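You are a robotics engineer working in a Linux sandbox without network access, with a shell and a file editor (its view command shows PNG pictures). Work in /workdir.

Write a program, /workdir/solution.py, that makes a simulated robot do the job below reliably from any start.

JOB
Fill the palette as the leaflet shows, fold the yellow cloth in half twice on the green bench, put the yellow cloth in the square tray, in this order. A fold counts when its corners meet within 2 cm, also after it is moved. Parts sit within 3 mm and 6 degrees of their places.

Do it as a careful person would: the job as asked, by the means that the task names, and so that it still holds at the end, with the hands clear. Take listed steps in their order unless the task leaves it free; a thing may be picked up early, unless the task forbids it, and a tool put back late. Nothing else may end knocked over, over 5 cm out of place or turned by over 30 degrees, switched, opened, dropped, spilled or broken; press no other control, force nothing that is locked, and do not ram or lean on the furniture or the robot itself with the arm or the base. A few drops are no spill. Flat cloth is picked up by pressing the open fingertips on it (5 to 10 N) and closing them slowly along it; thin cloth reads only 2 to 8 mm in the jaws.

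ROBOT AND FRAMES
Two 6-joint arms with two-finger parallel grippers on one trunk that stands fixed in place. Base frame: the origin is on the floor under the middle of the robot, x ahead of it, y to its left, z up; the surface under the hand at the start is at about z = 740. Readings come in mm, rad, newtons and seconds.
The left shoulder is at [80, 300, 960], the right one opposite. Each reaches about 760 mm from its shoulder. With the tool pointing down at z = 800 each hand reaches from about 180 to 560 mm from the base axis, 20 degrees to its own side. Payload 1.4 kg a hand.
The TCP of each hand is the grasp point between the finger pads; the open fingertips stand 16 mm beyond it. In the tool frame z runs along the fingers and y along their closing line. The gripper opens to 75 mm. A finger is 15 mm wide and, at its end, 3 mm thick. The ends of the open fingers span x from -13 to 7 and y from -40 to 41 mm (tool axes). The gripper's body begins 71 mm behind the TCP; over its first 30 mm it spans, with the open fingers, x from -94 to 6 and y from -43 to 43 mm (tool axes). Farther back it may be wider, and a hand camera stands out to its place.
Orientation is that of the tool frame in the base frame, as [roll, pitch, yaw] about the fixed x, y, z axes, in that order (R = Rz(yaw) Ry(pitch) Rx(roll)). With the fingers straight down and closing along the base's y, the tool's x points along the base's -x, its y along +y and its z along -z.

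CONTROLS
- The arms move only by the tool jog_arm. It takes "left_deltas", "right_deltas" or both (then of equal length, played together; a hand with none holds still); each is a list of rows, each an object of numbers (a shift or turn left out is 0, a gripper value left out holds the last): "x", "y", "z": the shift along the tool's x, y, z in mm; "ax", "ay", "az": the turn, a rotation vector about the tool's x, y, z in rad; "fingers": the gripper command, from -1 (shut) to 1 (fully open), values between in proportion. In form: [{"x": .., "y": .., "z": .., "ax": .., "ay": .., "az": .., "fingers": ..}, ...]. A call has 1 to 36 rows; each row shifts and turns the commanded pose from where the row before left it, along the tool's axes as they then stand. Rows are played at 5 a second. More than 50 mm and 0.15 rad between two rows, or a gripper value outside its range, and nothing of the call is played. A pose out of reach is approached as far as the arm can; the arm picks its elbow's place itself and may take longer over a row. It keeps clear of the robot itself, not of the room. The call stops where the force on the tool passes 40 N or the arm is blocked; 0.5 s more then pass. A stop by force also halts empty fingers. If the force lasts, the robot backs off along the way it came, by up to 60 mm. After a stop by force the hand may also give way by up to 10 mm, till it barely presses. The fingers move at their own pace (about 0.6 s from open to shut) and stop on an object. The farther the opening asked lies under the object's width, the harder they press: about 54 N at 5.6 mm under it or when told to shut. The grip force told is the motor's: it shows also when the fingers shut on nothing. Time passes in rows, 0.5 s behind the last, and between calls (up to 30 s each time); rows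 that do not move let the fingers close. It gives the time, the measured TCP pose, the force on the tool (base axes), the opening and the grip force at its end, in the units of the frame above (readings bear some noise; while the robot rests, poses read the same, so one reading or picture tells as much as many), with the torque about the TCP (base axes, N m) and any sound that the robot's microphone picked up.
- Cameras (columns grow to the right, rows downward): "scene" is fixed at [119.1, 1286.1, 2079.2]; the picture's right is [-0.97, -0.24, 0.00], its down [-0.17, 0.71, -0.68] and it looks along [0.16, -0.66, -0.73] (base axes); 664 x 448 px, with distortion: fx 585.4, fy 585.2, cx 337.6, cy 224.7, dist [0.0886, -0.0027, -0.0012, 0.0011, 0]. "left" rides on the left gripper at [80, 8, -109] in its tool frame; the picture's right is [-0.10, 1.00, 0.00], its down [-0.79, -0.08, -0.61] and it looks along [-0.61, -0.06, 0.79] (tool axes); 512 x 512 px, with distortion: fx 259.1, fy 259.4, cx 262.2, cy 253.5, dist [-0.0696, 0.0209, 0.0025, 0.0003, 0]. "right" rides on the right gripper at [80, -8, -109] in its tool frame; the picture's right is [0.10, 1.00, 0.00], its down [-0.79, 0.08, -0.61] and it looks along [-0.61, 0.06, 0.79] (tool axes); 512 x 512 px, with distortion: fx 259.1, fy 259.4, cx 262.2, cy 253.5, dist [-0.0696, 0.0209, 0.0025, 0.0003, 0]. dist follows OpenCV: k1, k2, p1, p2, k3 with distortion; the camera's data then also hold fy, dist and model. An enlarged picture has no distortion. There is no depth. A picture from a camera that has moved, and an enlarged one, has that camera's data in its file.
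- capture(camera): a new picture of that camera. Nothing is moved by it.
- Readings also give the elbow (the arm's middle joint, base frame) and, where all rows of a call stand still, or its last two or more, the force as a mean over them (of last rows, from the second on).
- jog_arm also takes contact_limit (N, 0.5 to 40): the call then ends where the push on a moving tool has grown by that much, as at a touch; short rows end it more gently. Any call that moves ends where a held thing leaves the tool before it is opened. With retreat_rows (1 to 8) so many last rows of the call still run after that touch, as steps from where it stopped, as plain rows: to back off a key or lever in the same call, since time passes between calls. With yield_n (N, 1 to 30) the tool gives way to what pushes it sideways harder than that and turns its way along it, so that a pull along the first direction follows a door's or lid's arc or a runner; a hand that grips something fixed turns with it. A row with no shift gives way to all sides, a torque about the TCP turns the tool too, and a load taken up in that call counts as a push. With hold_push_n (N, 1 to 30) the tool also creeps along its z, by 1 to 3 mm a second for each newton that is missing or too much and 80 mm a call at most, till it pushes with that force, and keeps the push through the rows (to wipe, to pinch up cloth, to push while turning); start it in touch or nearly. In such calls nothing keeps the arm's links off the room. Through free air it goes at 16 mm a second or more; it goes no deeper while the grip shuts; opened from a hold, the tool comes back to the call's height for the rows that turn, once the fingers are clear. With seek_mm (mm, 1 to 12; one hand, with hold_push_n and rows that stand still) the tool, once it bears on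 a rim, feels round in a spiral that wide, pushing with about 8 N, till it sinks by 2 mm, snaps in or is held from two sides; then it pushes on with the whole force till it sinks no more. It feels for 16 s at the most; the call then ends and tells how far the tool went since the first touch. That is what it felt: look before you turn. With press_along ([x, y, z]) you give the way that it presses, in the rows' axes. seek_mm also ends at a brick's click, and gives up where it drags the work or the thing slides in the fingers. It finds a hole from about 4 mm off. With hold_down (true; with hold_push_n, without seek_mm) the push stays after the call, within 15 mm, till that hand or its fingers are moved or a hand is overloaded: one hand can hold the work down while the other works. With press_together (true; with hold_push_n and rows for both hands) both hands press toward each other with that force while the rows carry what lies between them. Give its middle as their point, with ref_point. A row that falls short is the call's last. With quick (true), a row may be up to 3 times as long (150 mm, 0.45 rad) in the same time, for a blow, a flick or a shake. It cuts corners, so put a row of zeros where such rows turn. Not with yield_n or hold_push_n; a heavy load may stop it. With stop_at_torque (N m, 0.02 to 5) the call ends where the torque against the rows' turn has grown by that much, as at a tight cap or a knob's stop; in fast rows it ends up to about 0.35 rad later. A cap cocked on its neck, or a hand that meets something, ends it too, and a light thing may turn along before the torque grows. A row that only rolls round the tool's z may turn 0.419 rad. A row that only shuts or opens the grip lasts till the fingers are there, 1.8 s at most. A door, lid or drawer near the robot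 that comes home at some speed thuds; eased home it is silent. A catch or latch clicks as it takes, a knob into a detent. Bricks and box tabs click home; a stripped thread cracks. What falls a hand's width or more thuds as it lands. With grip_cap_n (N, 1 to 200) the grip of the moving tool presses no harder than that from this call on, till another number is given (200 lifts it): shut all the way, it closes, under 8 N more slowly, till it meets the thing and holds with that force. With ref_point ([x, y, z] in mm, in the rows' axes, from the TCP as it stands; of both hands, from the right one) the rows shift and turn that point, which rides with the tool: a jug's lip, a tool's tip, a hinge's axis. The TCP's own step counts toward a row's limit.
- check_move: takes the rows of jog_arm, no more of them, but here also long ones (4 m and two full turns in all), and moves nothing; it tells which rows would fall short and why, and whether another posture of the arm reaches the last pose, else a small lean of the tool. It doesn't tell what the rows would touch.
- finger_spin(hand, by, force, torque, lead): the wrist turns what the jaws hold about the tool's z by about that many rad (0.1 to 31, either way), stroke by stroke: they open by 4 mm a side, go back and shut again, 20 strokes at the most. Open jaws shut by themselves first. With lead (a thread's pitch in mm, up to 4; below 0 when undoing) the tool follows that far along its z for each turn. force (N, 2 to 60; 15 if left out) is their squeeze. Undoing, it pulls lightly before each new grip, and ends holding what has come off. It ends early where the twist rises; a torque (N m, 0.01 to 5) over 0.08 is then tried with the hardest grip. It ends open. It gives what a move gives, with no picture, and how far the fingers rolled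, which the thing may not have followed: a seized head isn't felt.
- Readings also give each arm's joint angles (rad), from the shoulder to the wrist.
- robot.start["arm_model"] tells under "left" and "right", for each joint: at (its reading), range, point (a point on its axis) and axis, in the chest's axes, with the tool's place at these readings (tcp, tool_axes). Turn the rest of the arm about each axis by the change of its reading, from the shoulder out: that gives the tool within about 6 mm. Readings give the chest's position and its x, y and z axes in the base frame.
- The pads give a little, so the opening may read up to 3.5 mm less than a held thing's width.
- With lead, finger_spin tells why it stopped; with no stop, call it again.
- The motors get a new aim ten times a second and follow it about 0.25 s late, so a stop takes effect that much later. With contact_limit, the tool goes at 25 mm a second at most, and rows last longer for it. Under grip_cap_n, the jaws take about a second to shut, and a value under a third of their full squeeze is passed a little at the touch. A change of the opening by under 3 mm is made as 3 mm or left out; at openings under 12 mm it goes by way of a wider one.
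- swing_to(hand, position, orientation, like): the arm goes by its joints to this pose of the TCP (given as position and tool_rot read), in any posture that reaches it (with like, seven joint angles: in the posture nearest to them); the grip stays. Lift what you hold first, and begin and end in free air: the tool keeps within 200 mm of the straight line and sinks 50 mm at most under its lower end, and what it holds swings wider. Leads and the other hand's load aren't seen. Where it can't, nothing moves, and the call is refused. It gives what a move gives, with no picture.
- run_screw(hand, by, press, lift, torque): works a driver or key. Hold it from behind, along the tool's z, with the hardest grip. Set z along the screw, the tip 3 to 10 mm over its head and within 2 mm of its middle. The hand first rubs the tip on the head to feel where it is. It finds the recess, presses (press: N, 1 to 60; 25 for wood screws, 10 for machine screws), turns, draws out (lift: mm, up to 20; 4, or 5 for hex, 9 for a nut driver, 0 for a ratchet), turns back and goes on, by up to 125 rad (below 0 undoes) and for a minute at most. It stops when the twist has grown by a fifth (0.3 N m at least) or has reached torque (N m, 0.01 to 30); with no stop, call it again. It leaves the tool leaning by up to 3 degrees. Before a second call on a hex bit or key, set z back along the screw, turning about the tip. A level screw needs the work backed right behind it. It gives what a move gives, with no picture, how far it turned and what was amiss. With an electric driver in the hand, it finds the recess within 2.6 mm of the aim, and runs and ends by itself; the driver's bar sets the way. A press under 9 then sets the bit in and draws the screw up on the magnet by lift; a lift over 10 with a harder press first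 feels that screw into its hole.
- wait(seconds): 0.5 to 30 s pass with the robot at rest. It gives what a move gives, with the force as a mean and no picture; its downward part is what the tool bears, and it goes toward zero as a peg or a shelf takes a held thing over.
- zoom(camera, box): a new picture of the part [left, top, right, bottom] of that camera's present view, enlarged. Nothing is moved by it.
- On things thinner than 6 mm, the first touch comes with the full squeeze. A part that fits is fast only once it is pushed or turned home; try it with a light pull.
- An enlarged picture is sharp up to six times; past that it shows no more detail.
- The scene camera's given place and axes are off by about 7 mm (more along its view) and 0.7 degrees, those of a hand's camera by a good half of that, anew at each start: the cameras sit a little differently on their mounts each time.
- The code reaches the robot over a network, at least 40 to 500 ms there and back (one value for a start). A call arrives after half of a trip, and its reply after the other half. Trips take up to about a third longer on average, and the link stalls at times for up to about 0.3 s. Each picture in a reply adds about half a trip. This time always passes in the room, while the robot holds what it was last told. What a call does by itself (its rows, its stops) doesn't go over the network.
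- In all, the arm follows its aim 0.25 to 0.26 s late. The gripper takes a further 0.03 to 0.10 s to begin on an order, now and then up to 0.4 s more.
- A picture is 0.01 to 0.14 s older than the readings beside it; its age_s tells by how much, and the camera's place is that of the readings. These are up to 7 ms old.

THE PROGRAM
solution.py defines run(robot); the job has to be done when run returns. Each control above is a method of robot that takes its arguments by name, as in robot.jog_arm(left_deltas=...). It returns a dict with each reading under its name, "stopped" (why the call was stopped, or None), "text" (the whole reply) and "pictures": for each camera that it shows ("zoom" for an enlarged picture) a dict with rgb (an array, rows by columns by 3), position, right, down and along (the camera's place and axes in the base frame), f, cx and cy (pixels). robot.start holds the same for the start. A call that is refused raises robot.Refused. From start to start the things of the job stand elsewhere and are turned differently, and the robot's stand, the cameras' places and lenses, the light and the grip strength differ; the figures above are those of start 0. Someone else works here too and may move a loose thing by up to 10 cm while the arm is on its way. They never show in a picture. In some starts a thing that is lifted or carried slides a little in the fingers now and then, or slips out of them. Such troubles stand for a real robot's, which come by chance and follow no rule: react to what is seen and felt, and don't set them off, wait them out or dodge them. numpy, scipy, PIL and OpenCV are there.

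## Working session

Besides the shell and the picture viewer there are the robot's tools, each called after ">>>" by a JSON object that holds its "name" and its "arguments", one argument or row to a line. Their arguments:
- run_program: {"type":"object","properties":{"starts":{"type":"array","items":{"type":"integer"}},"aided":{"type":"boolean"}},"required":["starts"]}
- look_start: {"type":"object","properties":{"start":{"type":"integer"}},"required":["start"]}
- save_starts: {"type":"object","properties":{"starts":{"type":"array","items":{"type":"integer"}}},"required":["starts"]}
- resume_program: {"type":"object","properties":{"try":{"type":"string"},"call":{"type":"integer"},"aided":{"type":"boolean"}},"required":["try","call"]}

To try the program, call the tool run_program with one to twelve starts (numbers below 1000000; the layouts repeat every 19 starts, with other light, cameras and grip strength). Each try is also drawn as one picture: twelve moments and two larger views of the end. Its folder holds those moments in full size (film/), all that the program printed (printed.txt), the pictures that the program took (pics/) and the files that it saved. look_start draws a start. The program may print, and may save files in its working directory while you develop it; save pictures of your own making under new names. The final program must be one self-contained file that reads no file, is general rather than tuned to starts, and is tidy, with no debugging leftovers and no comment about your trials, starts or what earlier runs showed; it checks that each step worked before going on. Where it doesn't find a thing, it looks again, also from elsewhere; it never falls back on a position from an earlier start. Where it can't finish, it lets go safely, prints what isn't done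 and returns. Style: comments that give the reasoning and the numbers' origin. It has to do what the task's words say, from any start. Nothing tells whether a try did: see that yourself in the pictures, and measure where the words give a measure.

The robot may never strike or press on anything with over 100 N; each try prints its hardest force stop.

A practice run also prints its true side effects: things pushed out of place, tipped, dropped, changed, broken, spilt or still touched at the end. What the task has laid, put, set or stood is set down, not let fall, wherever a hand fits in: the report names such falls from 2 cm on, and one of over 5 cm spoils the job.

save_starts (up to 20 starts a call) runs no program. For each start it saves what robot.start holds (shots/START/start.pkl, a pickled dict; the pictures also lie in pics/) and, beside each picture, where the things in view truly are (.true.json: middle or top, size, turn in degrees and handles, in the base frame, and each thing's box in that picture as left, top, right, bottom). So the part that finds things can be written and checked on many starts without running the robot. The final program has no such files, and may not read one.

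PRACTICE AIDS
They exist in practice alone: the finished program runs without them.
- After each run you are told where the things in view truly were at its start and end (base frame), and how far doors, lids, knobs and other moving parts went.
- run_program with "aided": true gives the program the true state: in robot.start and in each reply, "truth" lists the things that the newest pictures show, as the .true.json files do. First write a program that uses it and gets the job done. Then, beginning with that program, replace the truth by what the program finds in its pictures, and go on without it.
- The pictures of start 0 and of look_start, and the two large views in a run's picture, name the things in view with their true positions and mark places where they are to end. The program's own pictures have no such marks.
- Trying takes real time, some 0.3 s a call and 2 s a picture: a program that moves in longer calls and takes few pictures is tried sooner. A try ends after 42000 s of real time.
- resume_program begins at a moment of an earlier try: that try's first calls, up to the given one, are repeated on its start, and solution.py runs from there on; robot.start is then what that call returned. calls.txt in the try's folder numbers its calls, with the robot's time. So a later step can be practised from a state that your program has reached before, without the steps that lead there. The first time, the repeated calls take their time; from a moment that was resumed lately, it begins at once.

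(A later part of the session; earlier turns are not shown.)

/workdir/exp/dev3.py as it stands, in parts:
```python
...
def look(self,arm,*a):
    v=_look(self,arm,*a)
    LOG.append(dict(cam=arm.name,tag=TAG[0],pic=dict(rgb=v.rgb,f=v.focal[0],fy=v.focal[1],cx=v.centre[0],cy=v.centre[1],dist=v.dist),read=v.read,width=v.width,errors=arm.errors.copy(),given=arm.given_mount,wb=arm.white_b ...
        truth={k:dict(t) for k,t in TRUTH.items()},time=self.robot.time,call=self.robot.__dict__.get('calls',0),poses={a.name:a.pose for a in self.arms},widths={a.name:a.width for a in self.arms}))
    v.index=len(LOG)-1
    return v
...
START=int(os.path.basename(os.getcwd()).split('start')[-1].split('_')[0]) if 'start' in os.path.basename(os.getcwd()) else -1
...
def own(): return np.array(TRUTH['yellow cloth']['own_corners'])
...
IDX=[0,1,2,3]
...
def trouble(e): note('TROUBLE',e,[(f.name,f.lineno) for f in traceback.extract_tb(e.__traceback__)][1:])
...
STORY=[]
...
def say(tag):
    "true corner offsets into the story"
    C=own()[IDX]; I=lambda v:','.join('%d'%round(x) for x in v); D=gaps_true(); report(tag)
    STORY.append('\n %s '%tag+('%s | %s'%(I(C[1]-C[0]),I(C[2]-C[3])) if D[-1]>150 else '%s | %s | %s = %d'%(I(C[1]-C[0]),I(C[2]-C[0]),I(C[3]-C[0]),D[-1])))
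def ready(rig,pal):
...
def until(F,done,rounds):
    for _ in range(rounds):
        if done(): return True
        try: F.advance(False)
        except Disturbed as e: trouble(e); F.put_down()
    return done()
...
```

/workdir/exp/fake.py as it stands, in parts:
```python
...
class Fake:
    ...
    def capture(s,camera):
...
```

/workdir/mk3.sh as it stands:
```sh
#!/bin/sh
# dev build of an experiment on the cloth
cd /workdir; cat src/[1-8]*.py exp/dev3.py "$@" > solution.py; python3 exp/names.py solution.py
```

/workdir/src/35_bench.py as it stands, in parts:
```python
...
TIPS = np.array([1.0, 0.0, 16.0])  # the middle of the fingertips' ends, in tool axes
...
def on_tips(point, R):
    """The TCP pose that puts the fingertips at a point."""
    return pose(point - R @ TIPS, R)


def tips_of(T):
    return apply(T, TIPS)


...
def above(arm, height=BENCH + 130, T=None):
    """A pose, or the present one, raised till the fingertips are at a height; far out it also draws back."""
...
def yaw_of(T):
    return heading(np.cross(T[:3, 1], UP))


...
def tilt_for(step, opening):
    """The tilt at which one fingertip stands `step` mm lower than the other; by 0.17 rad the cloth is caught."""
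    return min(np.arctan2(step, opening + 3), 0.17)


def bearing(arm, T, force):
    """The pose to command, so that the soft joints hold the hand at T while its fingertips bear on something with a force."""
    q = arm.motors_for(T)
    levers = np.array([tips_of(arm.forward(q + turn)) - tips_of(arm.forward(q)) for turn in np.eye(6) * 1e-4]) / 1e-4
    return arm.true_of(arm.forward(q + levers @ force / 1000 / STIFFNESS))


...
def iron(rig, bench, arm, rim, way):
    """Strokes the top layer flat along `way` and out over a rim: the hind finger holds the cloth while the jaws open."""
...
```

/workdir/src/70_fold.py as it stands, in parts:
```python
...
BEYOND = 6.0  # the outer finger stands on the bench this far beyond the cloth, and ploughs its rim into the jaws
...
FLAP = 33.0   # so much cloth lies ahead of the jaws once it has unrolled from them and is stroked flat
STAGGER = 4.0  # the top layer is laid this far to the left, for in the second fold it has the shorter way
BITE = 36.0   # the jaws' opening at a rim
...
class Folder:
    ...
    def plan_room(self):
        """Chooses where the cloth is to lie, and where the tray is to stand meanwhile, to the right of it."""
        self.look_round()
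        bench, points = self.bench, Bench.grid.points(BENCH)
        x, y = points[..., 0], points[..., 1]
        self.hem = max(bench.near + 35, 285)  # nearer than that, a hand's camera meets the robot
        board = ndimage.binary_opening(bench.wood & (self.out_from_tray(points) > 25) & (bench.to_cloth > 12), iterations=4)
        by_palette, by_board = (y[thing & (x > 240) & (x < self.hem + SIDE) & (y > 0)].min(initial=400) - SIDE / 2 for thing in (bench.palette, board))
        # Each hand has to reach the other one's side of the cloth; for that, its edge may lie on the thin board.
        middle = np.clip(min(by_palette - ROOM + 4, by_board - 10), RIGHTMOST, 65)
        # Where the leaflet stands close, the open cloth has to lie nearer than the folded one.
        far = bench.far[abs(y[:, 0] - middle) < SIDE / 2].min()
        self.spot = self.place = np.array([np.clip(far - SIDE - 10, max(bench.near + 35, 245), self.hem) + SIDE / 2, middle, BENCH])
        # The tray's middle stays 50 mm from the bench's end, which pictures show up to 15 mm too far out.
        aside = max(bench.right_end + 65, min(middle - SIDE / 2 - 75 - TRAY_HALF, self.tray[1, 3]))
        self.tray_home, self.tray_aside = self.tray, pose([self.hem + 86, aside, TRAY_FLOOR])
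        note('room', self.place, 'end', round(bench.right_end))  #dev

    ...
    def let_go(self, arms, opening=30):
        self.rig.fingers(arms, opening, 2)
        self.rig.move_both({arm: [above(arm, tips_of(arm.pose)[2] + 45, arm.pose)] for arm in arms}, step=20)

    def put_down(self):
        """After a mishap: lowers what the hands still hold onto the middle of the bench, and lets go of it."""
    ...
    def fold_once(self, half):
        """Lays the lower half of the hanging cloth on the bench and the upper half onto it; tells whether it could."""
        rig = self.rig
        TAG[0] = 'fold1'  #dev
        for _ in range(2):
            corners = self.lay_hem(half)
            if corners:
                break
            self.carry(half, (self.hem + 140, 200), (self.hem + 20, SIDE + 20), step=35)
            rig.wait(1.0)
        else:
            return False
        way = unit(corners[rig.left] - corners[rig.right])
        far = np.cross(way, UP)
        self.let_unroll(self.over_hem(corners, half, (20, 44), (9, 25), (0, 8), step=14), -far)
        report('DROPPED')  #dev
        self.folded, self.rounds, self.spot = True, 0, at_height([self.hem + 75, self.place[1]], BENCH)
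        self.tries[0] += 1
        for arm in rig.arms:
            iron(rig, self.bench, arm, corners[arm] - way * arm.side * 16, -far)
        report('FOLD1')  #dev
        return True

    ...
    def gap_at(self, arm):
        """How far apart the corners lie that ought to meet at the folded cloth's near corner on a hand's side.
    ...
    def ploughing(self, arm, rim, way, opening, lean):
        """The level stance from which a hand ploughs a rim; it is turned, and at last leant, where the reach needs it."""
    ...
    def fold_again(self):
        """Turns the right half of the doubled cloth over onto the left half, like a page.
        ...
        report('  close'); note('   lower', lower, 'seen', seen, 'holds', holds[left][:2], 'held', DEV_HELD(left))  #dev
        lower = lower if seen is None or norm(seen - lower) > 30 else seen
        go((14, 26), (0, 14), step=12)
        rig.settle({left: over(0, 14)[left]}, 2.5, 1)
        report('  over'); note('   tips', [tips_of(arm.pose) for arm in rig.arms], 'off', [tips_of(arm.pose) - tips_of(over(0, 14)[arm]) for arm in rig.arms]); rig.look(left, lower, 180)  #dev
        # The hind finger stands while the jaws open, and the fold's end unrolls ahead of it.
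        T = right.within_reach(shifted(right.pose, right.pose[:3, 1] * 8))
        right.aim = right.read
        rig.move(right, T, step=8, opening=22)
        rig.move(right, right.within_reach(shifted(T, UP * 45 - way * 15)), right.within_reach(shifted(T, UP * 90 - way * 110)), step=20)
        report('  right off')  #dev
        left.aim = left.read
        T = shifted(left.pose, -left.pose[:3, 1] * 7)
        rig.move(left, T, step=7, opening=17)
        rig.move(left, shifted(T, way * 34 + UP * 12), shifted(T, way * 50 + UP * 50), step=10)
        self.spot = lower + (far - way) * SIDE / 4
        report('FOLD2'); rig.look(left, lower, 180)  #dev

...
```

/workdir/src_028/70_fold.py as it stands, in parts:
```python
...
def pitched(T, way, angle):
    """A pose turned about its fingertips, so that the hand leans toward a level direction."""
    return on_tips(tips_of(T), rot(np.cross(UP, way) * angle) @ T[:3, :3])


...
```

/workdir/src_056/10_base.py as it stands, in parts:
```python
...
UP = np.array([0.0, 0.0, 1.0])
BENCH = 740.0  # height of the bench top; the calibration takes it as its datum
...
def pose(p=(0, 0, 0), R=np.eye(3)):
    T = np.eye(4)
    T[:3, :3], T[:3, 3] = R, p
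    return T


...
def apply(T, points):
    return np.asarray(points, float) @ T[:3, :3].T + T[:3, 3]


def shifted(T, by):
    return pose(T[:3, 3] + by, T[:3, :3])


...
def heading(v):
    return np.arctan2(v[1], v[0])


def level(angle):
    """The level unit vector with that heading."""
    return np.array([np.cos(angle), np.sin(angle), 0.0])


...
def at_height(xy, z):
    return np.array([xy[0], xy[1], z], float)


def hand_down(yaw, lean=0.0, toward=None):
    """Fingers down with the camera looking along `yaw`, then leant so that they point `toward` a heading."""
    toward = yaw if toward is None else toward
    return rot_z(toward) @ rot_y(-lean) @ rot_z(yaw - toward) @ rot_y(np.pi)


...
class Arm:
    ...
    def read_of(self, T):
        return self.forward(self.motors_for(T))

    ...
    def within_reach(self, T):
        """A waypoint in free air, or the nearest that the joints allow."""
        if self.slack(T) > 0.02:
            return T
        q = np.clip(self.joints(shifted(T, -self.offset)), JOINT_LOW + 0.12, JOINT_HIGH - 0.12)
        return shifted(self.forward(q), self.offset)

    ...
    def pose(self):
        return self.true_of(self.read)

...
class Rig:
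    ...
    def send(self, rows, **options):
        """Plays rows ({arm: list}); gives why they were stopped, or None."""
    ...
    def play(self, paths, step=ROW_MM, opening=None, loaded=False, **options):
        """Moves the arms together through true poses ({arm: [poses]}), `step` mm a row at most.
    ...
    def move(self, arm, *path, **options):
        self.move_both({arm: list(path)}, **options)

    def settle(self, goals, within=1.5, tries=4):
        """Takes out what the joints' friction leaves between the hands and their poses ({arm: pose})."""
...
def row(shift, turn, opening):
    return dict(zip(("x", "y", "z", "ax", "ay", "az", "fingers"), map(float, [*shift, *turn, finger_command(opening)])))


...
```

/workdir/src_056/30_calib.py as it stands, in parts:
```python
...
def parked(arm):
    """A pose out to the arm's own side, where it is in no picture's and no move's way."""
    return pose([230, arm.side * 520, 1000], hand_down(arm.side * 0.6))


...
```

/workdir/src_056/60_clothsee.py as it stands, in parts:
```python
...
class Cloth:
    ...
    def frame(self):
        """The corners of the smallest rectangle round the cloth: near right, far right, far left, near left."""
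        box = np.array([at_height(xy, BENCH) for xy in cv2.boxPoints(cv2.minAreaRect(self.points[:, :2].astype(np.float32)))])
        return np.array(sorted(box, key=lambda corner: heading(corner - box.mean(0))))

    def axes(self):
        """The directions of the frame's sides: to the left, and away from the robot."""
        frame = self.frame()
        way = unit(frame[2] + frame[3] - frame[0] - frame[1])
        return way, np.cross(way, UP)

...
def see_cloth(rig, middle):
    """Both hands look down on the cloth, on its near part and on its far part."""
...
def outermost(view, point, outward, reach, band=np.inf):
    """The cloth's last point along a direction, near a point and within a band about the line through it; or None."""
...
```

```bash
cd /workdir; for s in 10 2 14; do echo "== $s"; grep ' tray ' runs/058_start$s/trace.txt | tail -22 | cut -c1-260; done
```

```text
== 10
369 tray 488.4 [360.4, 43.7, 758.7] [233.8, -515.9, 1002.8] 2.0 40.0 11.3 0.3 [[242.0, 149.0, 743.0], [245.0, 138.0, 747.0], [242.0, 120.0, 748.0], [240.0, 141.0, 744.0]]
370 tray 489.8 [350.7, 51.3, 764.0] [233.8, -515.9, 1002.8] 2.0 40.0 0.0 -0.3 [[234.0, 162.0, 744.0], [237.0, 151.0, 747.0], [233.0, 133.0, 747.0], [232.0, 154.0, 744.0]]
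371 tray 491.4 [351.3, 50.9, 765.2] [233.8, -515.9, 1002.8] 30.0 40.0 -0.6 -0.9 [[234.0, 162.0, 744.0], [237.0, 152.0, 747.0], [233.0, 134.0, 747.0], [232.0, 155.0, 744.0]]
372 tray 492.6 [349.6, 53.1, 811.0] [233.8, -515.9, 1002.9] 30.0 40.0 -2.5 0.0 [[234.0, 162.0, 744.0], [237.0, 152.0, 747.0], [233.0, 134.0, 747.0], [232.0, 155.0, 744.0]]
373 tray 493.7 [363.5, 39.5, 799.9] [233.8, -515.9, 1002.9] 40.0 40.0 -0.7 0.0 [[234.0, 162.0, 744.0], [237.0, 152.0, 747.0], [233.0, 134.0, 747.0], [232.0, 155.0, 744.0]]
374 tray 494.8 [363.3, 39.5, 799.5] [233.8, -515.9, 1002.9] 40.0 40.0 -0.5 0.2 [[234.0, 162.0, 744.0], [237.0, 152.0, 747.0], [233.0, 134.0, 747.0], [232.0, 155.0, 744.0]]
376 tray 496.1 [355.4, 50.9, 768.0] [233.8, -516.0, 1002.9] 40.0 40.0 0.5 0.0 [[234.0, 162.0, 744.0], [237.0, 152.0, 747.0], [233.0, 134.0, 747.0], [232.0, 155.0, 744.0]]
377 tray 496.9 [356.4, 54.3, 763.8] [233.9, -515.9, 1002.9] 40.0 40.0 0.5 -0.7 [[234.0, 162.0, 744.0], [237.0, 152.0, 747.0], [233.0, 134.0, 747.0], [232.0, 155.0, 744.0]]
378 tray 497.9 [356.4, 55.1, 757.9] [233.9, -515.9, 1002.9] 40.0 40.0 4.0 -0.3 [[234.0, 162.0, 744.0], [237.0, 152.0, 747.0], [233.0, 134.0, 747.0], [232.0, 155.0, 744.0]]
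379 tray 499.5 [356.5, 57.1, 757.2] [233.8, -516.0, 1002.9] 39.8 40.0 11.3 -0.2 [[234.0, 162.0, 744.0], [237.0, 152.0, 747.0], [233.0, 134.0, 747.0], [232.0, 155.0, 744.0]]
380 tray 501.0 [356.6, 56.8, 757.2] [233.9, -516.0, 1002.9] 39.8 40.0 10.6 -1.3 [[234.0, 162.0, 744.0], [237.0, 152.0, 747.0], [233.0, 134.0, 747.0], [232.0, 155.0, 744.0]]
381 tray 504.2 [349.5, 74.3, 759.3] [233.9, -516.0, 1002.9] 3.2 40.0 10.9 0.2 [[223.0, 149.0, 743.0], [227.0, 140.0, 746.0], [225.0, 119.0, 749.0], [223.0, 141.0, 743.0]]
382 tray 505.6 [342.0, 78.4, 766.4] [233.9, -516.0, 1002.9] 3.0 40.0 1.1 -0.1 [[216.0, 153.0, 741.0], [220.0, 144.0, 745.0], [217.0, 123.0, 747.0], [215.0, 144.0, 741.0]]
383 tray 512.5 [415.9, -157.7, 767.0] [233.9, -516.0, 1002.9] 2.8 40.0 0.9 -0.4 [[297.0, -90.0, 752.0], [302.0, -98.0, 751.0], [303.0, -110.0, 763.0], [300.0, -77.0, 753.0]]
384 tray 513.9 [416.4, -158.6, 767.7] [234.0, -516.0, 1002.9] 25.8 40.0 0.0 0.8 [[297.0, -91.0, 752.0], [302.0, -98.0, 751.0], [303.0, -111.0, 763.0], [300.0, -78.0, 753.0]]
385 tray 515.1 [414.6, -158.7, 809.2] [234.0, -516.0, 1002.9] 25.8 40.0 -1.5 0.3 [[297.0, -91.0, 752.0], [302.0, -98.0, 751.0], [303.0, -112.0, 763.0], [300.0, -78.0, 753.0]]
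386 tray 516.0 [415.8, -157.5, 841.2] [234.1, -515.9, 1002.9] 25.8 40.0 -1.9 -0.3 [[297.0, -91.0, 752.0], [302.0, -98.0, 751.0], [303.0, -112.0, 763.0], [300.0, -78.0, 753.0]]
387 tray 518.2 [412.3, 195.5, 880.6] [234.0, -516.0, 1002.9] 25.8 40.0 -0.1 0.0 [[297.0, -91.0, 752.0], [302.0, -98.0, 751.0], [303.0, -112.0, 763.0], [300.0, -78.0, 753.0]]
388 tray 520.4 [308.4, 44.1, 1013.6] [307.5, -269.1, 1017.0] 74.8 75.0 -1.9 0.7 [[297.0, -91.0, 752.0], [302.0, -98.0, 751.0], [303.0, -112.0, 763.0], [300.0, -78.0, 753.0]]
389 tray 521.5 [308.8, 44.1, 1013.6] [307.5, -269.0, 1017.0] 74.8 75.0 -0.2 -0.2 [[297.0, -91.0, 752.0], [302.0, -98.0, 751.0], [303.0, -112.0, 763.0], [300.0, -78.0, 753.0]]
392 tray 523.4 [417.7, 41.0, 1009.8] [418.8, -265.0, 1019.6] 74.8 75.0 -2.6 -2.4 [[297.0, -91.0, 752.0], [302.0, -98.0, 751.0], [303.0, -112.0, 763.0], [300.0, -78.0, 753.0]]
393 tray 524.5 [417.8, 41.1, 1010.0] [418.9, -265.0, 1019.7] 74.8 75.0 -0.1 -1.2 [[297.0, -91.0, 752.0], [302.0, -98.0, 751.0], [303.0, -112.0, 763.0], [300.0, -78.0, 753.0]]
== 2
328 tray 465.3 [355.5, 76.1, 764.6] [221.2, -527.1, 1001.3] 1.9 39.9 0.3 -0.3 [[265.0, 211.0, 743.0], [271.0, 210.0, 745.0], [265.0, 190.0, 751.0], [262.0, 208.0, 741.0]]
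329 tray 466.4 [356.5, 76.4, 766.4] [221.2, -527.1, 1001.3] 30.0 39.9 -0.2 -0.7 [[265.0, 211.0, 743.0], [271.0, 210.0, 745.0], [264.0, 190.0, 750.0], [262.0, 208.0, 741.0]]
330 tray 467.7 [356.9, 76.4, 812.4] [221.2, -527.1, 1001.4] 30.0 39.9 -0.4 -0.6 [[265.0, 211.0, 743.0], [271.0, 210.0, 745.0], [264.0, 190.0, 750.0], [262.0, 208.0, 741.0]]
331 tray 468.8 [361.1, 62.3, 801.5] [221.2, -527.1, 1001.4] 40.1 39.9 -1.6 -0.1 [[265.0, 211.0, 743.0], [271.0, 210.0, 745.0], [264.0, 190.0, 750.0], [262.0, 208.0, 741.0]]
332 tray 470.1 [361.1, 63.5, 801.4] [221.2, -527.2, 1001.4] 40.1 39.9 -0.6 -0.9 [[265.0, 211.0, 743.0], [271.0, 210.0, 745.0], [264.0, 190.0, 750.0], [262.0, 208.0, 741.0]]
333 tray 471.2 [361.1, 63.5, 801.5] [221.3, -527.2, 1001.4] 40.1 39.9 -0.6 -0.1 [[265.0, 211.0, 743.0], [271.0, 210.0, 745.0], [264.0, 190.0, 750.0], [262.0, 208.0, 741.0]]
335 tray 472.6 [359.4, 78.9, 769.4] [221.3, -527.2, 1001.4] 40.1 39.9 0.7 0.3 [[265.0, 211.0, 743.0], [271.0, 210.0, 745.0], [264.0, 190.0, 750.0], [262.0, 208.0, 741.0]]
336 tray 473.5 [358.5, 80.4, 765.0] [221.3, -527.2, 1001.4] 40.1 39.9 -0.8 -0.5 [[265.0, 211.0, 743.0], [271.0, 210.0, 745.0], [264.0, 190.0, 750.0], [262.0, 208.0, 741.0]]
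337 tray 474.9 [359.9, 81.3, 759.4] [221.4, -527.1, 1001.4] 40.1 39.9 4.6 -0.8 [[265.0, 211.0, 743.0], [271.0, 210.0, 745.0], [264.0, 190.0, 750.0], [262.0, 208.0, 741.0]]
338 tray 476.5 [360.2, 82.4, 758.5] [221.3, -527.2, 1001.4] 39.9 39.9 12.2 -0.8 [[265.0, 211.0, 743.0], [271.0, 210.0, 745.0], [264.0, 190.0, 750.0], [262.0, 208.0, 741.0]]
339 tray 478.1 [360.1, 82.4, 758.7] [221.3, -527.2, 1001.4] 39.9 39.9 10.6 -0.6 [[265.0, 211.0, 743.0], [271.0, 210.0, 745.0], [264.0, 190.0, 750.0], [262.0, 208.0, 741.0]]
340 tray 481.4 [356.0, 98.6, 759.9] [221.3, -527.2, 1001.4] 3.1 39.9 11.5 -0.9 [[266.0, 211.0, 743.0], [272.0, 210.0, 745.0], [265.0, 190.0, 750.0], [263.0, 208.0, 741.0]]
341 tray 482.9 [351.8, 102.8, 766.3] [221.4, -527.2, 1001.4] 2.9 39.9 -0.2 -0.3 [[267.0, 219.0, 743.0], [273.0, 219.0, 745.0], [265.0, 199.0, 750.0], [264.0, 216.0, 741.0]]
342 tray 489.4 [383.0, -137.4, 771.2] [221.4, -527.3, 1001.5] 2.9 39.9 0.2 -0.5 [[306.0, -20.0, 749.0], [313.0, -21.0, 750.0], [298.0, -48.0, 756.0], [303.0, -23.0, 747.0]]
343 tray 490.7 [384.3, -139.7, 772.4] [221.4, -527.2, 1001.5] 25.8 39.9 0.1 0.0 [[307.0, -21.0, 749.0], [313.0, -21.0, 750.0], [298.0, -49.0, 755.0], [304.0, -23.0, 747.0]]
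344 tray 492.0 [383.5, -140.1, 814.9] [221.4, -527.3, 1001.5] 25.8 39.9 -0.5 -0.7 [[307.0, -21.0, 749.0], [313.0, -21.0, 750.0], [298.0, -48.0, 755.0], [304.0, -23.0, 747.0]]
345 tray 492.9 [383.7, -139.8, 844.2] [221.5, -527.2, 1001.5] 25.8 39.9 -0.1 -1.3 [[307.0, -21.0, 749.0], [313.0, -21.0, 750.0], [298.0, -48.0, 755.0], [304.0, -23.0, 747.0]]
346 tray 495.2 [382.1, 198.9, 882.4] [221.8, -526.9, 1001.6] 25.8 39.9 -0.9 0.1 [[307.0, -21.0, 749.0], [313.0, -21.0, 750.0], [298.0, -48.0, 755.0], [304.0, -23.0, 747.0]]
347 tray 497.7 [282.4, 58.8, 1014.6] [278.3, -245.5, 1018.4] 75.0 75.0 1.5 -0.5 [[307.0, -21.0, 749.0], [313.0, -21.0, 750.0], [298.0, -48.0, 755.0], [304.0, -23.0, 747.0]]
348 tray 498.9 [282.5, 58.9, 1014.4] [278.3, -245.6, 1018.5] 75.0 75.0 0.3 0.5 [[307.0, -21.0, 749.0], [313.0, -21.0, 750.0], [298.0, -48.0, 755.0], [304.0, -23.0, 747.0]]
351 tray 501.0 [395.2, 58.9, 1012.0] [392.7, -246.1, 1019.2] 75.0 75.0 -1.8 -0.6 [[307.0, -21.0, 749.0], [313.0, -21.0, 750.0], [298.0, -48.0, 755.0], [304.0, -23.0, 747.0]]
352 tray 502.1 [395.2, 58.7, 1012.2] [392.7, -245.8, 1019.4] 75.0 75.0 -0.4 -0.6 [[307.0, -21.0, 749.0], [313.0, -21.0, 750.0], [298.0, -48.0, 755.0], [304.0, -23.0, 747.0]]
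== 14
326 tray 438.9 [460.3, 329.3, 1018.4] [459.4, -176.9, 1025.6] 74.9 74.5 0.3 0.4 [[264.0, 200.0, 743.0], [258.0, 177.0, 745.0], [255.0, 189.0, 742.0], [262.0, 193.0, 742.0]]
327 tray 440.0 [460.3, 329.3, 1018.4] [459.4, -176.9, 1025.6] 74.9 74.5 0.7 -0.1 [[264.0, 200.0, 743.0], [258.0, 177.0, 745.0], [255.0, 189.0, 742.0], [262.0, 193.0, 742.0]]
330 tray 443.2 [460.4, 329.3, 1018.4] [220.3, -520.3, 1003.3] 74.9 74.5 0.1 -1.2 [[264.0, 200.0, 743.0], [258.0, 177.0, 745.0], [255.0, 189.0, 742.0], [262.0, 193.0, 742.0]]
331 tray 446.1 [364.0, 101.6, 865.9] [224.6, -522.6, 1002.7] 39.9 39.5 0.6 0.5 [[264.0, 200.0, 743.0], [258.0, 177.0, 745.0], [255.0, 189.0, 742.0], [262.0, 193.0, 742.0]]
332 tray 447.2 [356.6, 80.5, 800.0] [224.6, -522.6, 1002.7] 36.1 39.5 0.4 0.6 [[264.0, 200.0, 743.0], [258.0, 177.0, 745.0], [255.0, 189.0, 742.0], [262.0, 193.0, 742.0]]
333 tray 448.4 [356.5, 80.7, 800.0] [224.6, -522.6, 1002.7] 36.1 39.5 0.4 1.0 [[264.0, 200.0, 743.0], [258.0, 177.0, 745.0], [255.0, 189.0, 742.0], [262.0, 193.0, 742.0]]
335 tray 449.7 [355.9, 82.4, 763.9] [224.7, -522.6, 1002.7] 36.1 39.5 0.3 0.4 [[264.0, 200.0, 743.0], [258.0, 177.0, 745.0], [255.0, 189.0, 742.0], [262.0, 193.0, 742.0]]
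336 tray 450.9 [357.7, 81.4, 758.2] [224.7, -522.6, 1002.7] 36.1 39.5 5.0 0.3 [[264.0, 200.0, 743.0], [258.0, 177.0, 745.0], [256.0, 189.0, 741.0], [262.0, 192.0, 742.0]]
337 tray 452.6 [357.9, 83.3, 757.0] [224.8, -522.5, 1002.7] 36.1 39.5 13.0 0.3 [[264.0, 200.0, 743.0], [258.0, 177.0, 745.0], [256.0, 189.0, 741.0], [262.0, 192.0, 742.0]]
338 tray 454.1 [357.9, 83.2, 757.2] [224.8, -522.5, 1002.7] 36.1 39.5 11.2 -0.6 [[264.0, 200.0, 743.0], [258.0, 177.0, 745.0], [256.0, 189.0, 741.0], [262.0, 192.0, 742.0]]
339 tray 457.1 [355.5, 89.6, 757.9] [224.8, -522.5, 1002.7] 2.3 39.5 11.0 -0.2 [[261.0, 202.0, 743.0], [255.0, 179.0, 746.0], [252.0, 192.0, 741.0], [259.0, 194.0, 742.0]]
340 tray 458.6 [348.9, 97.0, 764.7] [224.8, -522.5, 1002.7] 2.3 39.5 0.2 -0.1 [[258.0, 217.0, 743.0], [252.0, 194.0, 746.0], [249.0, 207.0, 741.0], [256.0, 209.0, 742.0]]
341 tray 464.7 [403.2, -120.3, 776.4] [224.9, -522.5, 1002.7] 2.3 39.5 -0.4 -0.1 [[312.0, -12.0, 748.0], [306.0, -28.0, 748.0], [304.0, -22.0, 747.0], [312.0, -17.0, 747.0]]
342 tray 466.0 [402.9, -121.9, 776.5] [224.9, -522.5, 1002.7] 26.2 39.5 -0.8 0.4 [[312.0, -12.0, 747.0], [306.0, -27.0, 747.0], [304.0, -22.0, 746.0], [312.0, -16.0, 746.0]]
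343 tray 467.2 [402.1, -121.6, 820.5] [225.0, -522.5, 1002.7] 26.2 39.5 -0.2 -0.3 [[312.0, -12.0, 747.0], [306.0, -27.0, 747.0], [304.0, -22.0, 746.0], [312.0, -16.0, 746.0]]
344 tray 468.1 [404.1, -121.6, 847.9] [225.0, -522.5, 1002.7] 26.2 39.5 -0.1 0.1 [[312.0, -12.0, 747.0], [306.0, -27.0, 747.0], [304.0, -22.0, 746.0], [312.0, -16.0, 746.0]]
345 tray 470.4 [404.2, 200.1, 878.3] [225.0, -522.5, 1002.7] 26.2 39.5 -1.3 -0.1 [[312.0, -12.0, 747.0], [306.0, -27.0, 747.0], [304.0, -22.0, 746.0], [312.0, -16.0, 746.0]]
346 tray 472.8 [299.3, 78.5, 1014.2] [300.7, -220.3, 1016.5] 74.5 74.5 -1.3 -2.4 [[312.0, -12.0, 747.0], [306.0, -27.0, 747.0], [304.0, -22.0, 746.0], [312.0, -16.0, 746.0]]
347 tray 474.0 [298.9, 78.0, 1014.4] [300.9, -220.5, 1016.6] 74.5 74.5 -0.6 -1.3 [[312.0, -12.0, 747.0], [306.0, -27.0, 747.0], [304.0, -22.0, 746.0], [312.0, -16.0, 746.0]]
348 tray 475.2 [299.0, 78.0, 1014.4] [300.9, -220.5, 1016.6] 74.5 74.5 -0.8 -0.6 [[312.0, -12.0, 747.0], [306.0, -27.0, 747.0], [304.0, -22.0, 746.0], [312.0, -16.0, 746.0]]
351 tray 477.1 [410.8, 81.2, 1015.7] [413.9, -219.5, 1018.6] 74.5 74.5 -0.8 -1.9 [[312.0, -12.0, 747.0], [306.0, -27.0, 747.0], [304.0, -22.0, 746.0], [312.0, -16.0, 746.0]]
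352 tray 478.3 [410.9, 81.2, 1015.8] [414.0, -219.4, 1018.9] 74.5 74.5 -1.3 -0.4 [[312.0, -12.0, 747.0], [306.0, -27.0, 747.0], [304.0, -22.0, 746.0], [312.0, -16.0, 746.0]]
```

```bash
cd /workdir; cp -r src src_058; python3 - <<'E'
import re
p='src/70_fold.py'; s=open(p).read()
s=s.replace("STAGGER = 4.0  #","STAGGER = 1.5  #")
s=s.replace("corners[arm] - way * arm.side * 16, -far)","corners[arm] - way * arm.side * 23, -far)")
s=s.replace("""        rig.move(right, T, step=8, opening=22)
        rig.move(right, right.within_reach(shifted(T, UP * 45 - way * 15)), right.within_reach(shifted(T, UP * 90 - way * 110)), step=20)
""","""        rig.play({right: [T]}, step=8, opening=22)
        for by in (UP * 45 - way * 15, UP * 90 - way * 110):
            rig.play({right: [right.within_reach(shifted(T, by))]}, step=20)
""")
s=s.replace("""        rig.move(left, T, step=7, opening=17)
        rig.move(left, shifted(T, way * 34 + UP * 12), shifted(T, way * 50 + UP * 50), step=10)
""","""        rig.play({left: [left.within_reach(T)]}, step=7, opening=17)
        rig.play({left: [left.within_reach(shifted(T, way * go + UP * up)) for go, up in ((34, 12), (50, 50))]}, step=10)
""")
open(p,'w').write(s)
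E
grep -n "TROUBLE\|fell short\|call .* jog" runs/058_start38/notes.txt | tail -5; tail -12 runs/058_start38/notes.txt | cut -c1-250; cat runs/058_start38/printed.txt | tail -5 | cut -c1-300; cat runs/058_start*/story.txt | grep -E "fold1|fold2|real"
```

```text
75:  call 261 jog_arm None [('left hand out of reach, approached as far as the arm can', "row 2 (row 2: the arm would meet the robot's body; short by 5.0 mm and 0.0 rad)")]
   held [[18, 1, -2], [21, -3, 9]]
  rim right corner [395.2 -94.1 740. ] log 44
  PLOUGH right 36.0 w 2.8 down [ 1.7  2.3 -0.1] slid [-2.3 17.   0.1] lean 0.2 0.12 [[0, 0, 0], [1, 0, -1], [0, 0, 0], [0, 0, 0]] corner [ 21.7 -29.6] held [[94, 49, -2], [95, 38, 5]]
  up L1 [251, 189, 749] 2-1 [0, 0, 4] | L4 [281, -41, 804] 3-4 [1, 12, 7] d [4, 14] top 822.0 log 45
   held [[19, 3, -3], [22, -2, 9]] span 81
   sight left tip [254.9 187.1 741.5] edges [array([253.9, 146.6, 741.5]), array([293.7, 199.2, 741.5])] true [251. 187. 749.] log 45
  close L1 [251, 187, 749] 2 [0, 0, 5] 3 [16, -35, 51] 4 [14, -48, 45] max 67 top 805.0 log 46
   lower [248.9 189.1 740. ] seen [248.2 193.7 740. ] holds [ 31.9 -16.4] held [[20, 1, -5], [23, -3, 9]]
  over L1 [248, 191, 746] 2 [5, 7, 4] 3 [13, -1, 21] 4 [11, -13, 17] max 25 top 781.0 log 46
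   tips [array([282.3, 177.1, 755.1]), array([360.5, 165.4, 767. ])] off [array([ 2.2, -0.2,  1.1]), array([-2.2,  0.2,  1. ])]
  right off L1 [248, 191, 746] 2 [4, 8, 4] 3 [12, -1, 21] 4 [11, -13, 17] max 26 top 779.0 log 47
  call 261 jog_arm None [('left hand out of reach, approached as far as the arm can', "row 2 (row 2: the arm would meet the robot's body; short by 5.0 mm and 0.0 rad)")]
EXC Disturbed('the hand fell short') [('main', 2755), ('g', 2684), ('fold_again', 2520), ('move', 313), ('move_both', 310)]
 fold1 15,11,-13 | -4,13,2 ch[10/12|22] ch[14/13|22] F2 
 fold2 9,12,-10 | 5,-2,5 | 12,-2,9 = 23 
 tray -3,-13,-1 | 2,-20,-2 | 3,-34,10 = 35 in[27/32|35] | real 1543
 fold1 0,2,2 | -8,20,-1 ch[5/2|21] ch[10/11|21] F2 
 fold2 2,7,2 | -5,-17,3 | 3,-4,5 = 25 
 iron 0,5,1 | -6,-11,2 | -9,-4,0 = 17 in[14/13|17] | real 1592
 fold1 1,4,9 | -3,8,-1 ch[6/4|9] ch[9/9|9] F2 
 fold2 1,6,3 | -3,6,6 | -1,-3,7 = 10 
 tray 0,3,2 | -7,0,5 | -9,0,6 = 10 in[1/0|10] | real 1722
 fold1 5,5,3 | 1,17,-3 ch[8/7|17] ch[14/12|17] F2 
 fold2 3,2,2 | 8,0,3 | 11,-4,13 = 17 
 iron 3,2,1 | 9,2,3 | -5,-25,7 = 30 in[26/27|30] | real 1708
 fold1 6,5,8 | -1,8,1 ch[8/8|11] ch[39/9|11] F2 
 fold2 4,3,6 | -4,3,7 | 12,-13,27 = 32 
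 iron 3,3,3 | -5,1,5 | -5,-2,11 = 12 in[6/4|12] | real 1482
 fold1 -2,8,1 | -17,12,-3 ch[1/1|21] ch[21/22|21] F2 
 fold2 -4,7,1 | 3,3,11 | 19,0,6 = 24 
 tray -4,5,2 | 4,4,6 | 7,-7,7 = 17 in[17/17|17] | real 1391
 fold1 1,7,1 | 1,13,2 ch[1/0|13] ch[15/13|13] F2 
 fold2 0,6,2 | 13,21,17 | 14,9,14 = 29 
 tray -1,2,2 | 7,19,3 | -1,9,5 = 20 in[19/21|20] | real 1702
 fold1 -1,1,3 | -5,8,-1 ch[11/13|9] ch[9/9|9] F2 ! | real 1046
 fold1 5,6,1 | 1,15,1 ch[1/7|15] ch[15/13|15] F2 
 fold2 1,5,1 | 10,4,6 | 13,-2,9 = 16 
 tray -1,2,2 | 8,3,4 | -1,-16,8 = 21 in[20/19|21] | real 1549
 fold1 0,0,2 | -1,8,2 ch[8/2|8] ch[38/8|8] F2 
 fold2 2,5,0 | 3,19,3 | 5,9,6 = 19 
 iron 2,4,1 | -5,16,1 | -10,4,8 = 16 in[15/15|16] | real 1701
 fold1 3,6,1 | -1,17,2 ch[1/1|17] ch[14/14|17] F2 
 fold2 0,4,1 | 7,3,4 | 11,6,11 = 16 
 iron -1,3,2 | 4,5,3 | 2,-3,9 = 10 in[10/9|10] | real 1687
 fold1 0,7,2 | -4,9,1 ch[1/1|9] ch[10/11|9] F2 
 fold2 1,7,1 | -2,6,6 | 3,4,7 = 8 
 tray 0,6,1 | -5,5,5 | -15,-9,8 = 22 in[20/18|22] | real 1455
```

```bash
cd /workdir; sed -i 's/self.hem = max(bench.near + 35, 285)  # nearer than that/self.hem = max(bench.near + 42, 295)  # nearer than that/' src/70_fold.py
cat > exp/e42.py <<'E'
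# plough trials on the stack
LIMIT[:]=[2500,8,2400]
def seen(F,tag):
    F.cloth=see_cloth(F.rig,F.spot); F.spot=F.cloth.middle; TAG[0]=tag; return F.cloth.frame()[3],*F.cloth.axes()
def thick(F,arm,p,way):
    rig=F.rig; T=on_tips(at_height(p,BENCH+2),hand_down(heading(way)-np.pi/2))
    rig.move(arm,above(arm,BENCH+35),above(arm,BENCH+35,T),shifted(T,UP*12),opening=6); rig.play({arm:[shifted(T,-UP*2)]},step=6); rig.play({arm:[bearing(arm,T,-UP*8)]},step=6,loaded=True)
    rig.send({arm:[row(0*UP,0*UP,6)]*5},hold_push_n=9.); z=tips_of(arm.pose)[2]; arm.aim=arm.read_of(bearing(arm,arm.pose,-UP*8)); rig.play({arm:[above(arm,BENCH+35,arm.pose)]},step=12); return round(z-BENCH,1)
def trial(F,arm,guess,way,opening,beyond,step,force,lead=2.):
    global BEYOND
    rig=F.rig; BEYOND=beyond
    rig.move(arm,above(arm,BENCH+45),above(arm,BENCH+45,F.ploughing(arm,guess,way,opening,0)),opening=opening)
    rim=at_height(outermost(rig.look(arm,guess,200),guess,-way,40,8),BENCH); rim=guess+way*((rim-guess)@way)
    T=F.ploughing(arm,rim,way,opening,0); BEYOND=6.; way=level(yaw_of(T)+np.pi/2); before=own()[IDX]
    T=pitched(T,-way,tilt_for(step,opening))
    rig.move(arm,shifted(T,UP*10),step=20,opening=opening); rig.settle({arm:shifted(T,UP*10)},1.5,3); rig.play({arm:[shifted(T,-UP*2)]},step=6)
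    push=way*lead-UP*force*.85; rig.play({arm:[bearing(arm,T,push)]},step=6,loaded=True)
    down,forward,axis=np.array([-UP,way,np.cross(way,UP)])@T[:3,:3]
    def press(widths,turns):
        rows=[row(forward*go/2,axis*turn,width) for width,turn,go in zip(widths,turns,-np.diff(widths,prepend=widths[0]))]
        return rig.send({arm:rows},hold_push_n=force,press_along=down.tolist(),ref_point=TIPS.tolist())
    def tilt(): return np.arcsin(arm.pose[2,1]*np.sign(arm.pose[:3,1]@way))
    def state():
        P=arm.pose; s=np.sign(P[:3,1]@way); f=[apply(P,TIPS+[0,k*s*(arm.width/2+1.5),0]) for k in (-1,1)]
        rig.moved=False; rig.look(arm,tips_of(P),95); d=(own()[IDX]-before)@way
        return 'w%.1f o%.0f/%.1f i%.0f/%.1f L%s'%(arm.width,(f[0]-rim)@way,f[0][2]-BENCH,(f[1]-rim)@way,f[1][2]-BENCH,','.join('%d'%round(v) for v in d))
    press([opening]*4,[0]*4); out=[state()]
    W=np.linspace(opening,0,int(opening/4)+1); n=len(W)
    for a,b in ((0,n//3),(n//3,2*n//3),(2*n//3,n-1)):
        widths=[W[a],*W[a:b+1]]+[0]*(b==n-1)
        press(widths,np.diff([tilt()]+[tilt_for(step,w) for w in widths])); out.append(state())
    arm.opening,arm.aim=0,arm.read_of(bearing(arm,arm.pose,push))
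    rig.play({arm:[above(arm,tips_of(arm.pose)[2]+14,arm.pose)]},step=10); out.append(state())
    STORY.append('\n T o%d b%d s%.1f f%d: '%(opening,beyond,step,force)+' | '.join(out)); F.let_go([arm])
def main(rig,pal):
    F=ready(rig,pal); arm=rig.left
    if not until(F,lambda:F.folded,5): return
    say('fold1'); seen(F,'check1')
    F.fold_again(); say('fold2')
    c,way,far=seen(F,'iron2'); rig.move(rig.right,parked(rig.right))
    iron(rig,F.bench,arm,c-way*3+far*22,way); say('iron')
    seen(F,'stack'); F.gap_at(arm); fr=F.cloth.frame(); way,far=F.cloth.axes(); TAG[0]='thick'
    rig.move(rig.right,parked(rig.right))
    STORY.append('\n thick %s %s'%(thick(F,arm,fr[0]+far*70-way*30,way),thick(F,arm,fr[0]+far*70+way*60,way)))
    V=[(46,14,.5,9),(46,14,3.5,9),(56,14,2.,13)]; k=[10,14,19,2,21,25,28,38,44,47,6,9].index(START) if START>=0 else 0
    for j,off in enumerate((72,118,30)):
        TAG[0]='trial%d'%j; F.rig.robot.capture(camera='scene'); 
        try: trial(F,arm,fr[0]+far*off,way,*V[(k+j)%3])
        except Disturbed as e: trouble(e); F.put_down()
        if j<2: seen(F,'again'); fr=F.cloth.frame(); way,far=F.cloth.axes(); rig.move(rig.right,parked(rig.right))
    say('end')
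E
./mk3.sh exp/e42.py; cat exp/t9.py | head -60; timeout 500 python3 exp/t9.py 6 10 2>&1 | tail -30 | cut -c1-250
```

```text
names ok
"kinematic dry run of main(): t9.py START"
import sys,os,re; sys.path.insert(0,'/workdir/exp'); from fake import *
for n in map(int,sys.argv[1:]):
    os.makedirs(f'/tmp/f/099_start{n}',exist_ok=True); os.chdir(f'/tmp/f/099_start{n}'); os.system('rm -f *')
    G={}; exec(compile(open('/workdir/solution.py').read(),'solution.py','exec'),G); globals().update({k:v for k,v in G.items() if k not in('G','n')})
    fk=Fake(n,G); rig,pal=setup(fk); fk.rig=rig; LIMIT[:]=[1e5,100,1e5]
    L=pickle.load(open(f'/workdir/runs/053_start{n}/log.pkl','rb'))
    def mk(l):
        a=getattr(rig,l['cam']); r,w=a.read,a.width; a.read=l['read']; a.width=l['width']; v=View(l['pic'],a); a.read,a.width=r,w; return v
    B=Bench([mk(l) for l in L[:6]],pal); G['survey']=lambda *a:B; st=G['slide_tray']
    def st2(r,b,t,g): o=fk.shut; fk.shut=6; st(r,b,t,g); fk.shut=o; G['find_tray']=lambda v:g
    G['slide_tray']=st2; G['outermost']=lambda v,p,*a:p; G['stacked_corners']=lambda v,c,o:np.array([c,c])
    def true(C): TRUTH['yellow cloth']=dict(TRUTH['yellow cloth'],own_corners=np.array(C).tolist())
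    sq=lambda m,hx,hy,a=0:np.array([m+rot_z(a)@[x*hx,y*hy,0] for x,y in ((-1,-1),(1,-1),(1,1),(-1,1))])
    def after(name,g):
        f=getattr(Folder,name)
        def h(F,*a): r=f(F,*a); g(F); return r
        setattr(Folder,name,h)
    def flat(F): fk.poly=sq(F.place,154,154); true(fk.poly); fk.shut=2.2
    def half(F): fk.poly=sq(at_height([F.hem+67,F.place[1]-5],740),78,154); true(fk.poly[[3,3,0,0]]); fk.shut=4; IDX[:]=[0,1,2,3]
    def quarter(F): fk.poly=sq(at_height([F.hem+67,F.place[1]+67],740),78,82); fk.shut=4.5; true(fk.poly[[3,3,3,3]])
    def intray(F): fk.poly=sq(F.tray[:3,3],78,82); true(fk.poly[[3,3,3,3]])
    after('plan_room',flat); after('fold_once',half); after('fold_again',quarter); after('put_in_tray',intray)
    try: main(rig,pal)
    except Exception as e: print('EXC',repr(e),[(x.name,x.lineno) for x in traceback.extract_tb(e.__traceback__)][1:])
    print(n,round(fk.t),' '.join(STORY).replace('\n',';')[:600]); sys.stdout.flush(); os.system(r'grep -h "TROUB\|IRON\|^room" notes.txt | cut -c1-200')
6 343 pans(t0,r0,tr0) pans(t13,r1,tr0) s F1 ; fold1 0,0,0 | 0,0,0 F2 ; fold2 0,0,0 | 0,0,0 | 0,0,0 = 0 ; iron 0,0,0 | 0,0,0 | 0,0,0 = 0 st[0/0|0] ; thick -19.2 -13.8 ; T o46 b14 s3.5 f9: w46.0 o4/-22.4 i53/-15.5 L0,0,0,0 | w29.3 o20/-20.7 i52/-17.2 L
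room [449.  42. 740.] end -399
room [449.  42. 740.] end -399
  IRON left 0.076 0.076 down [-4.3 -1.1 -6.2] slid [-30.5  -0.7   0.6] lean 0.06
  IRON right 0.077 0.073 down [-4.7 -2.2 -7.9] slid [-29.5   1.3   1. ] lean 0.06
  IRON left 0.068 0.068 down [-0.4  1.8 -5.1] slid [-0.7 30.5  0.3] lean 0.06
10 337 pans(t0,r0,tr0) pans(t12,r1,tr0) s F1 ; fold1 0,0,0 | 0,0,0 F2 ; fold2 0,0,0 | 0,0,0 | 0,0,0 = 0 ; iron 0,0,0 | 0,0,0 | 0,0,0 = 0 st[0/0|0] ; thick -19.4 -14.4 ; T o46 b14 s0.5 f9: w46.0 o4/-21.6 i52/-17.7 L0,0,0,0 | w29.3 o20/-19.0 i52/-18.4 
room [449.  42. 740.] end -447
room [449.  42. 740.] end -447
  IRON left 0.067 0.069 down [-2.  -2.7 -6.6] slid [-30.7  -3.8   1.8] lean 0.06
  IRON right 0.074 0.075 down [-3.7  0.1 -8.3] slid [-30.4   2.2   1.3] lean 0.06
  IRON left 0.063 0.067 down [ 1.3  0.6 -5.5] slid [-2.4 31.4  1.5] lean 0.06
```

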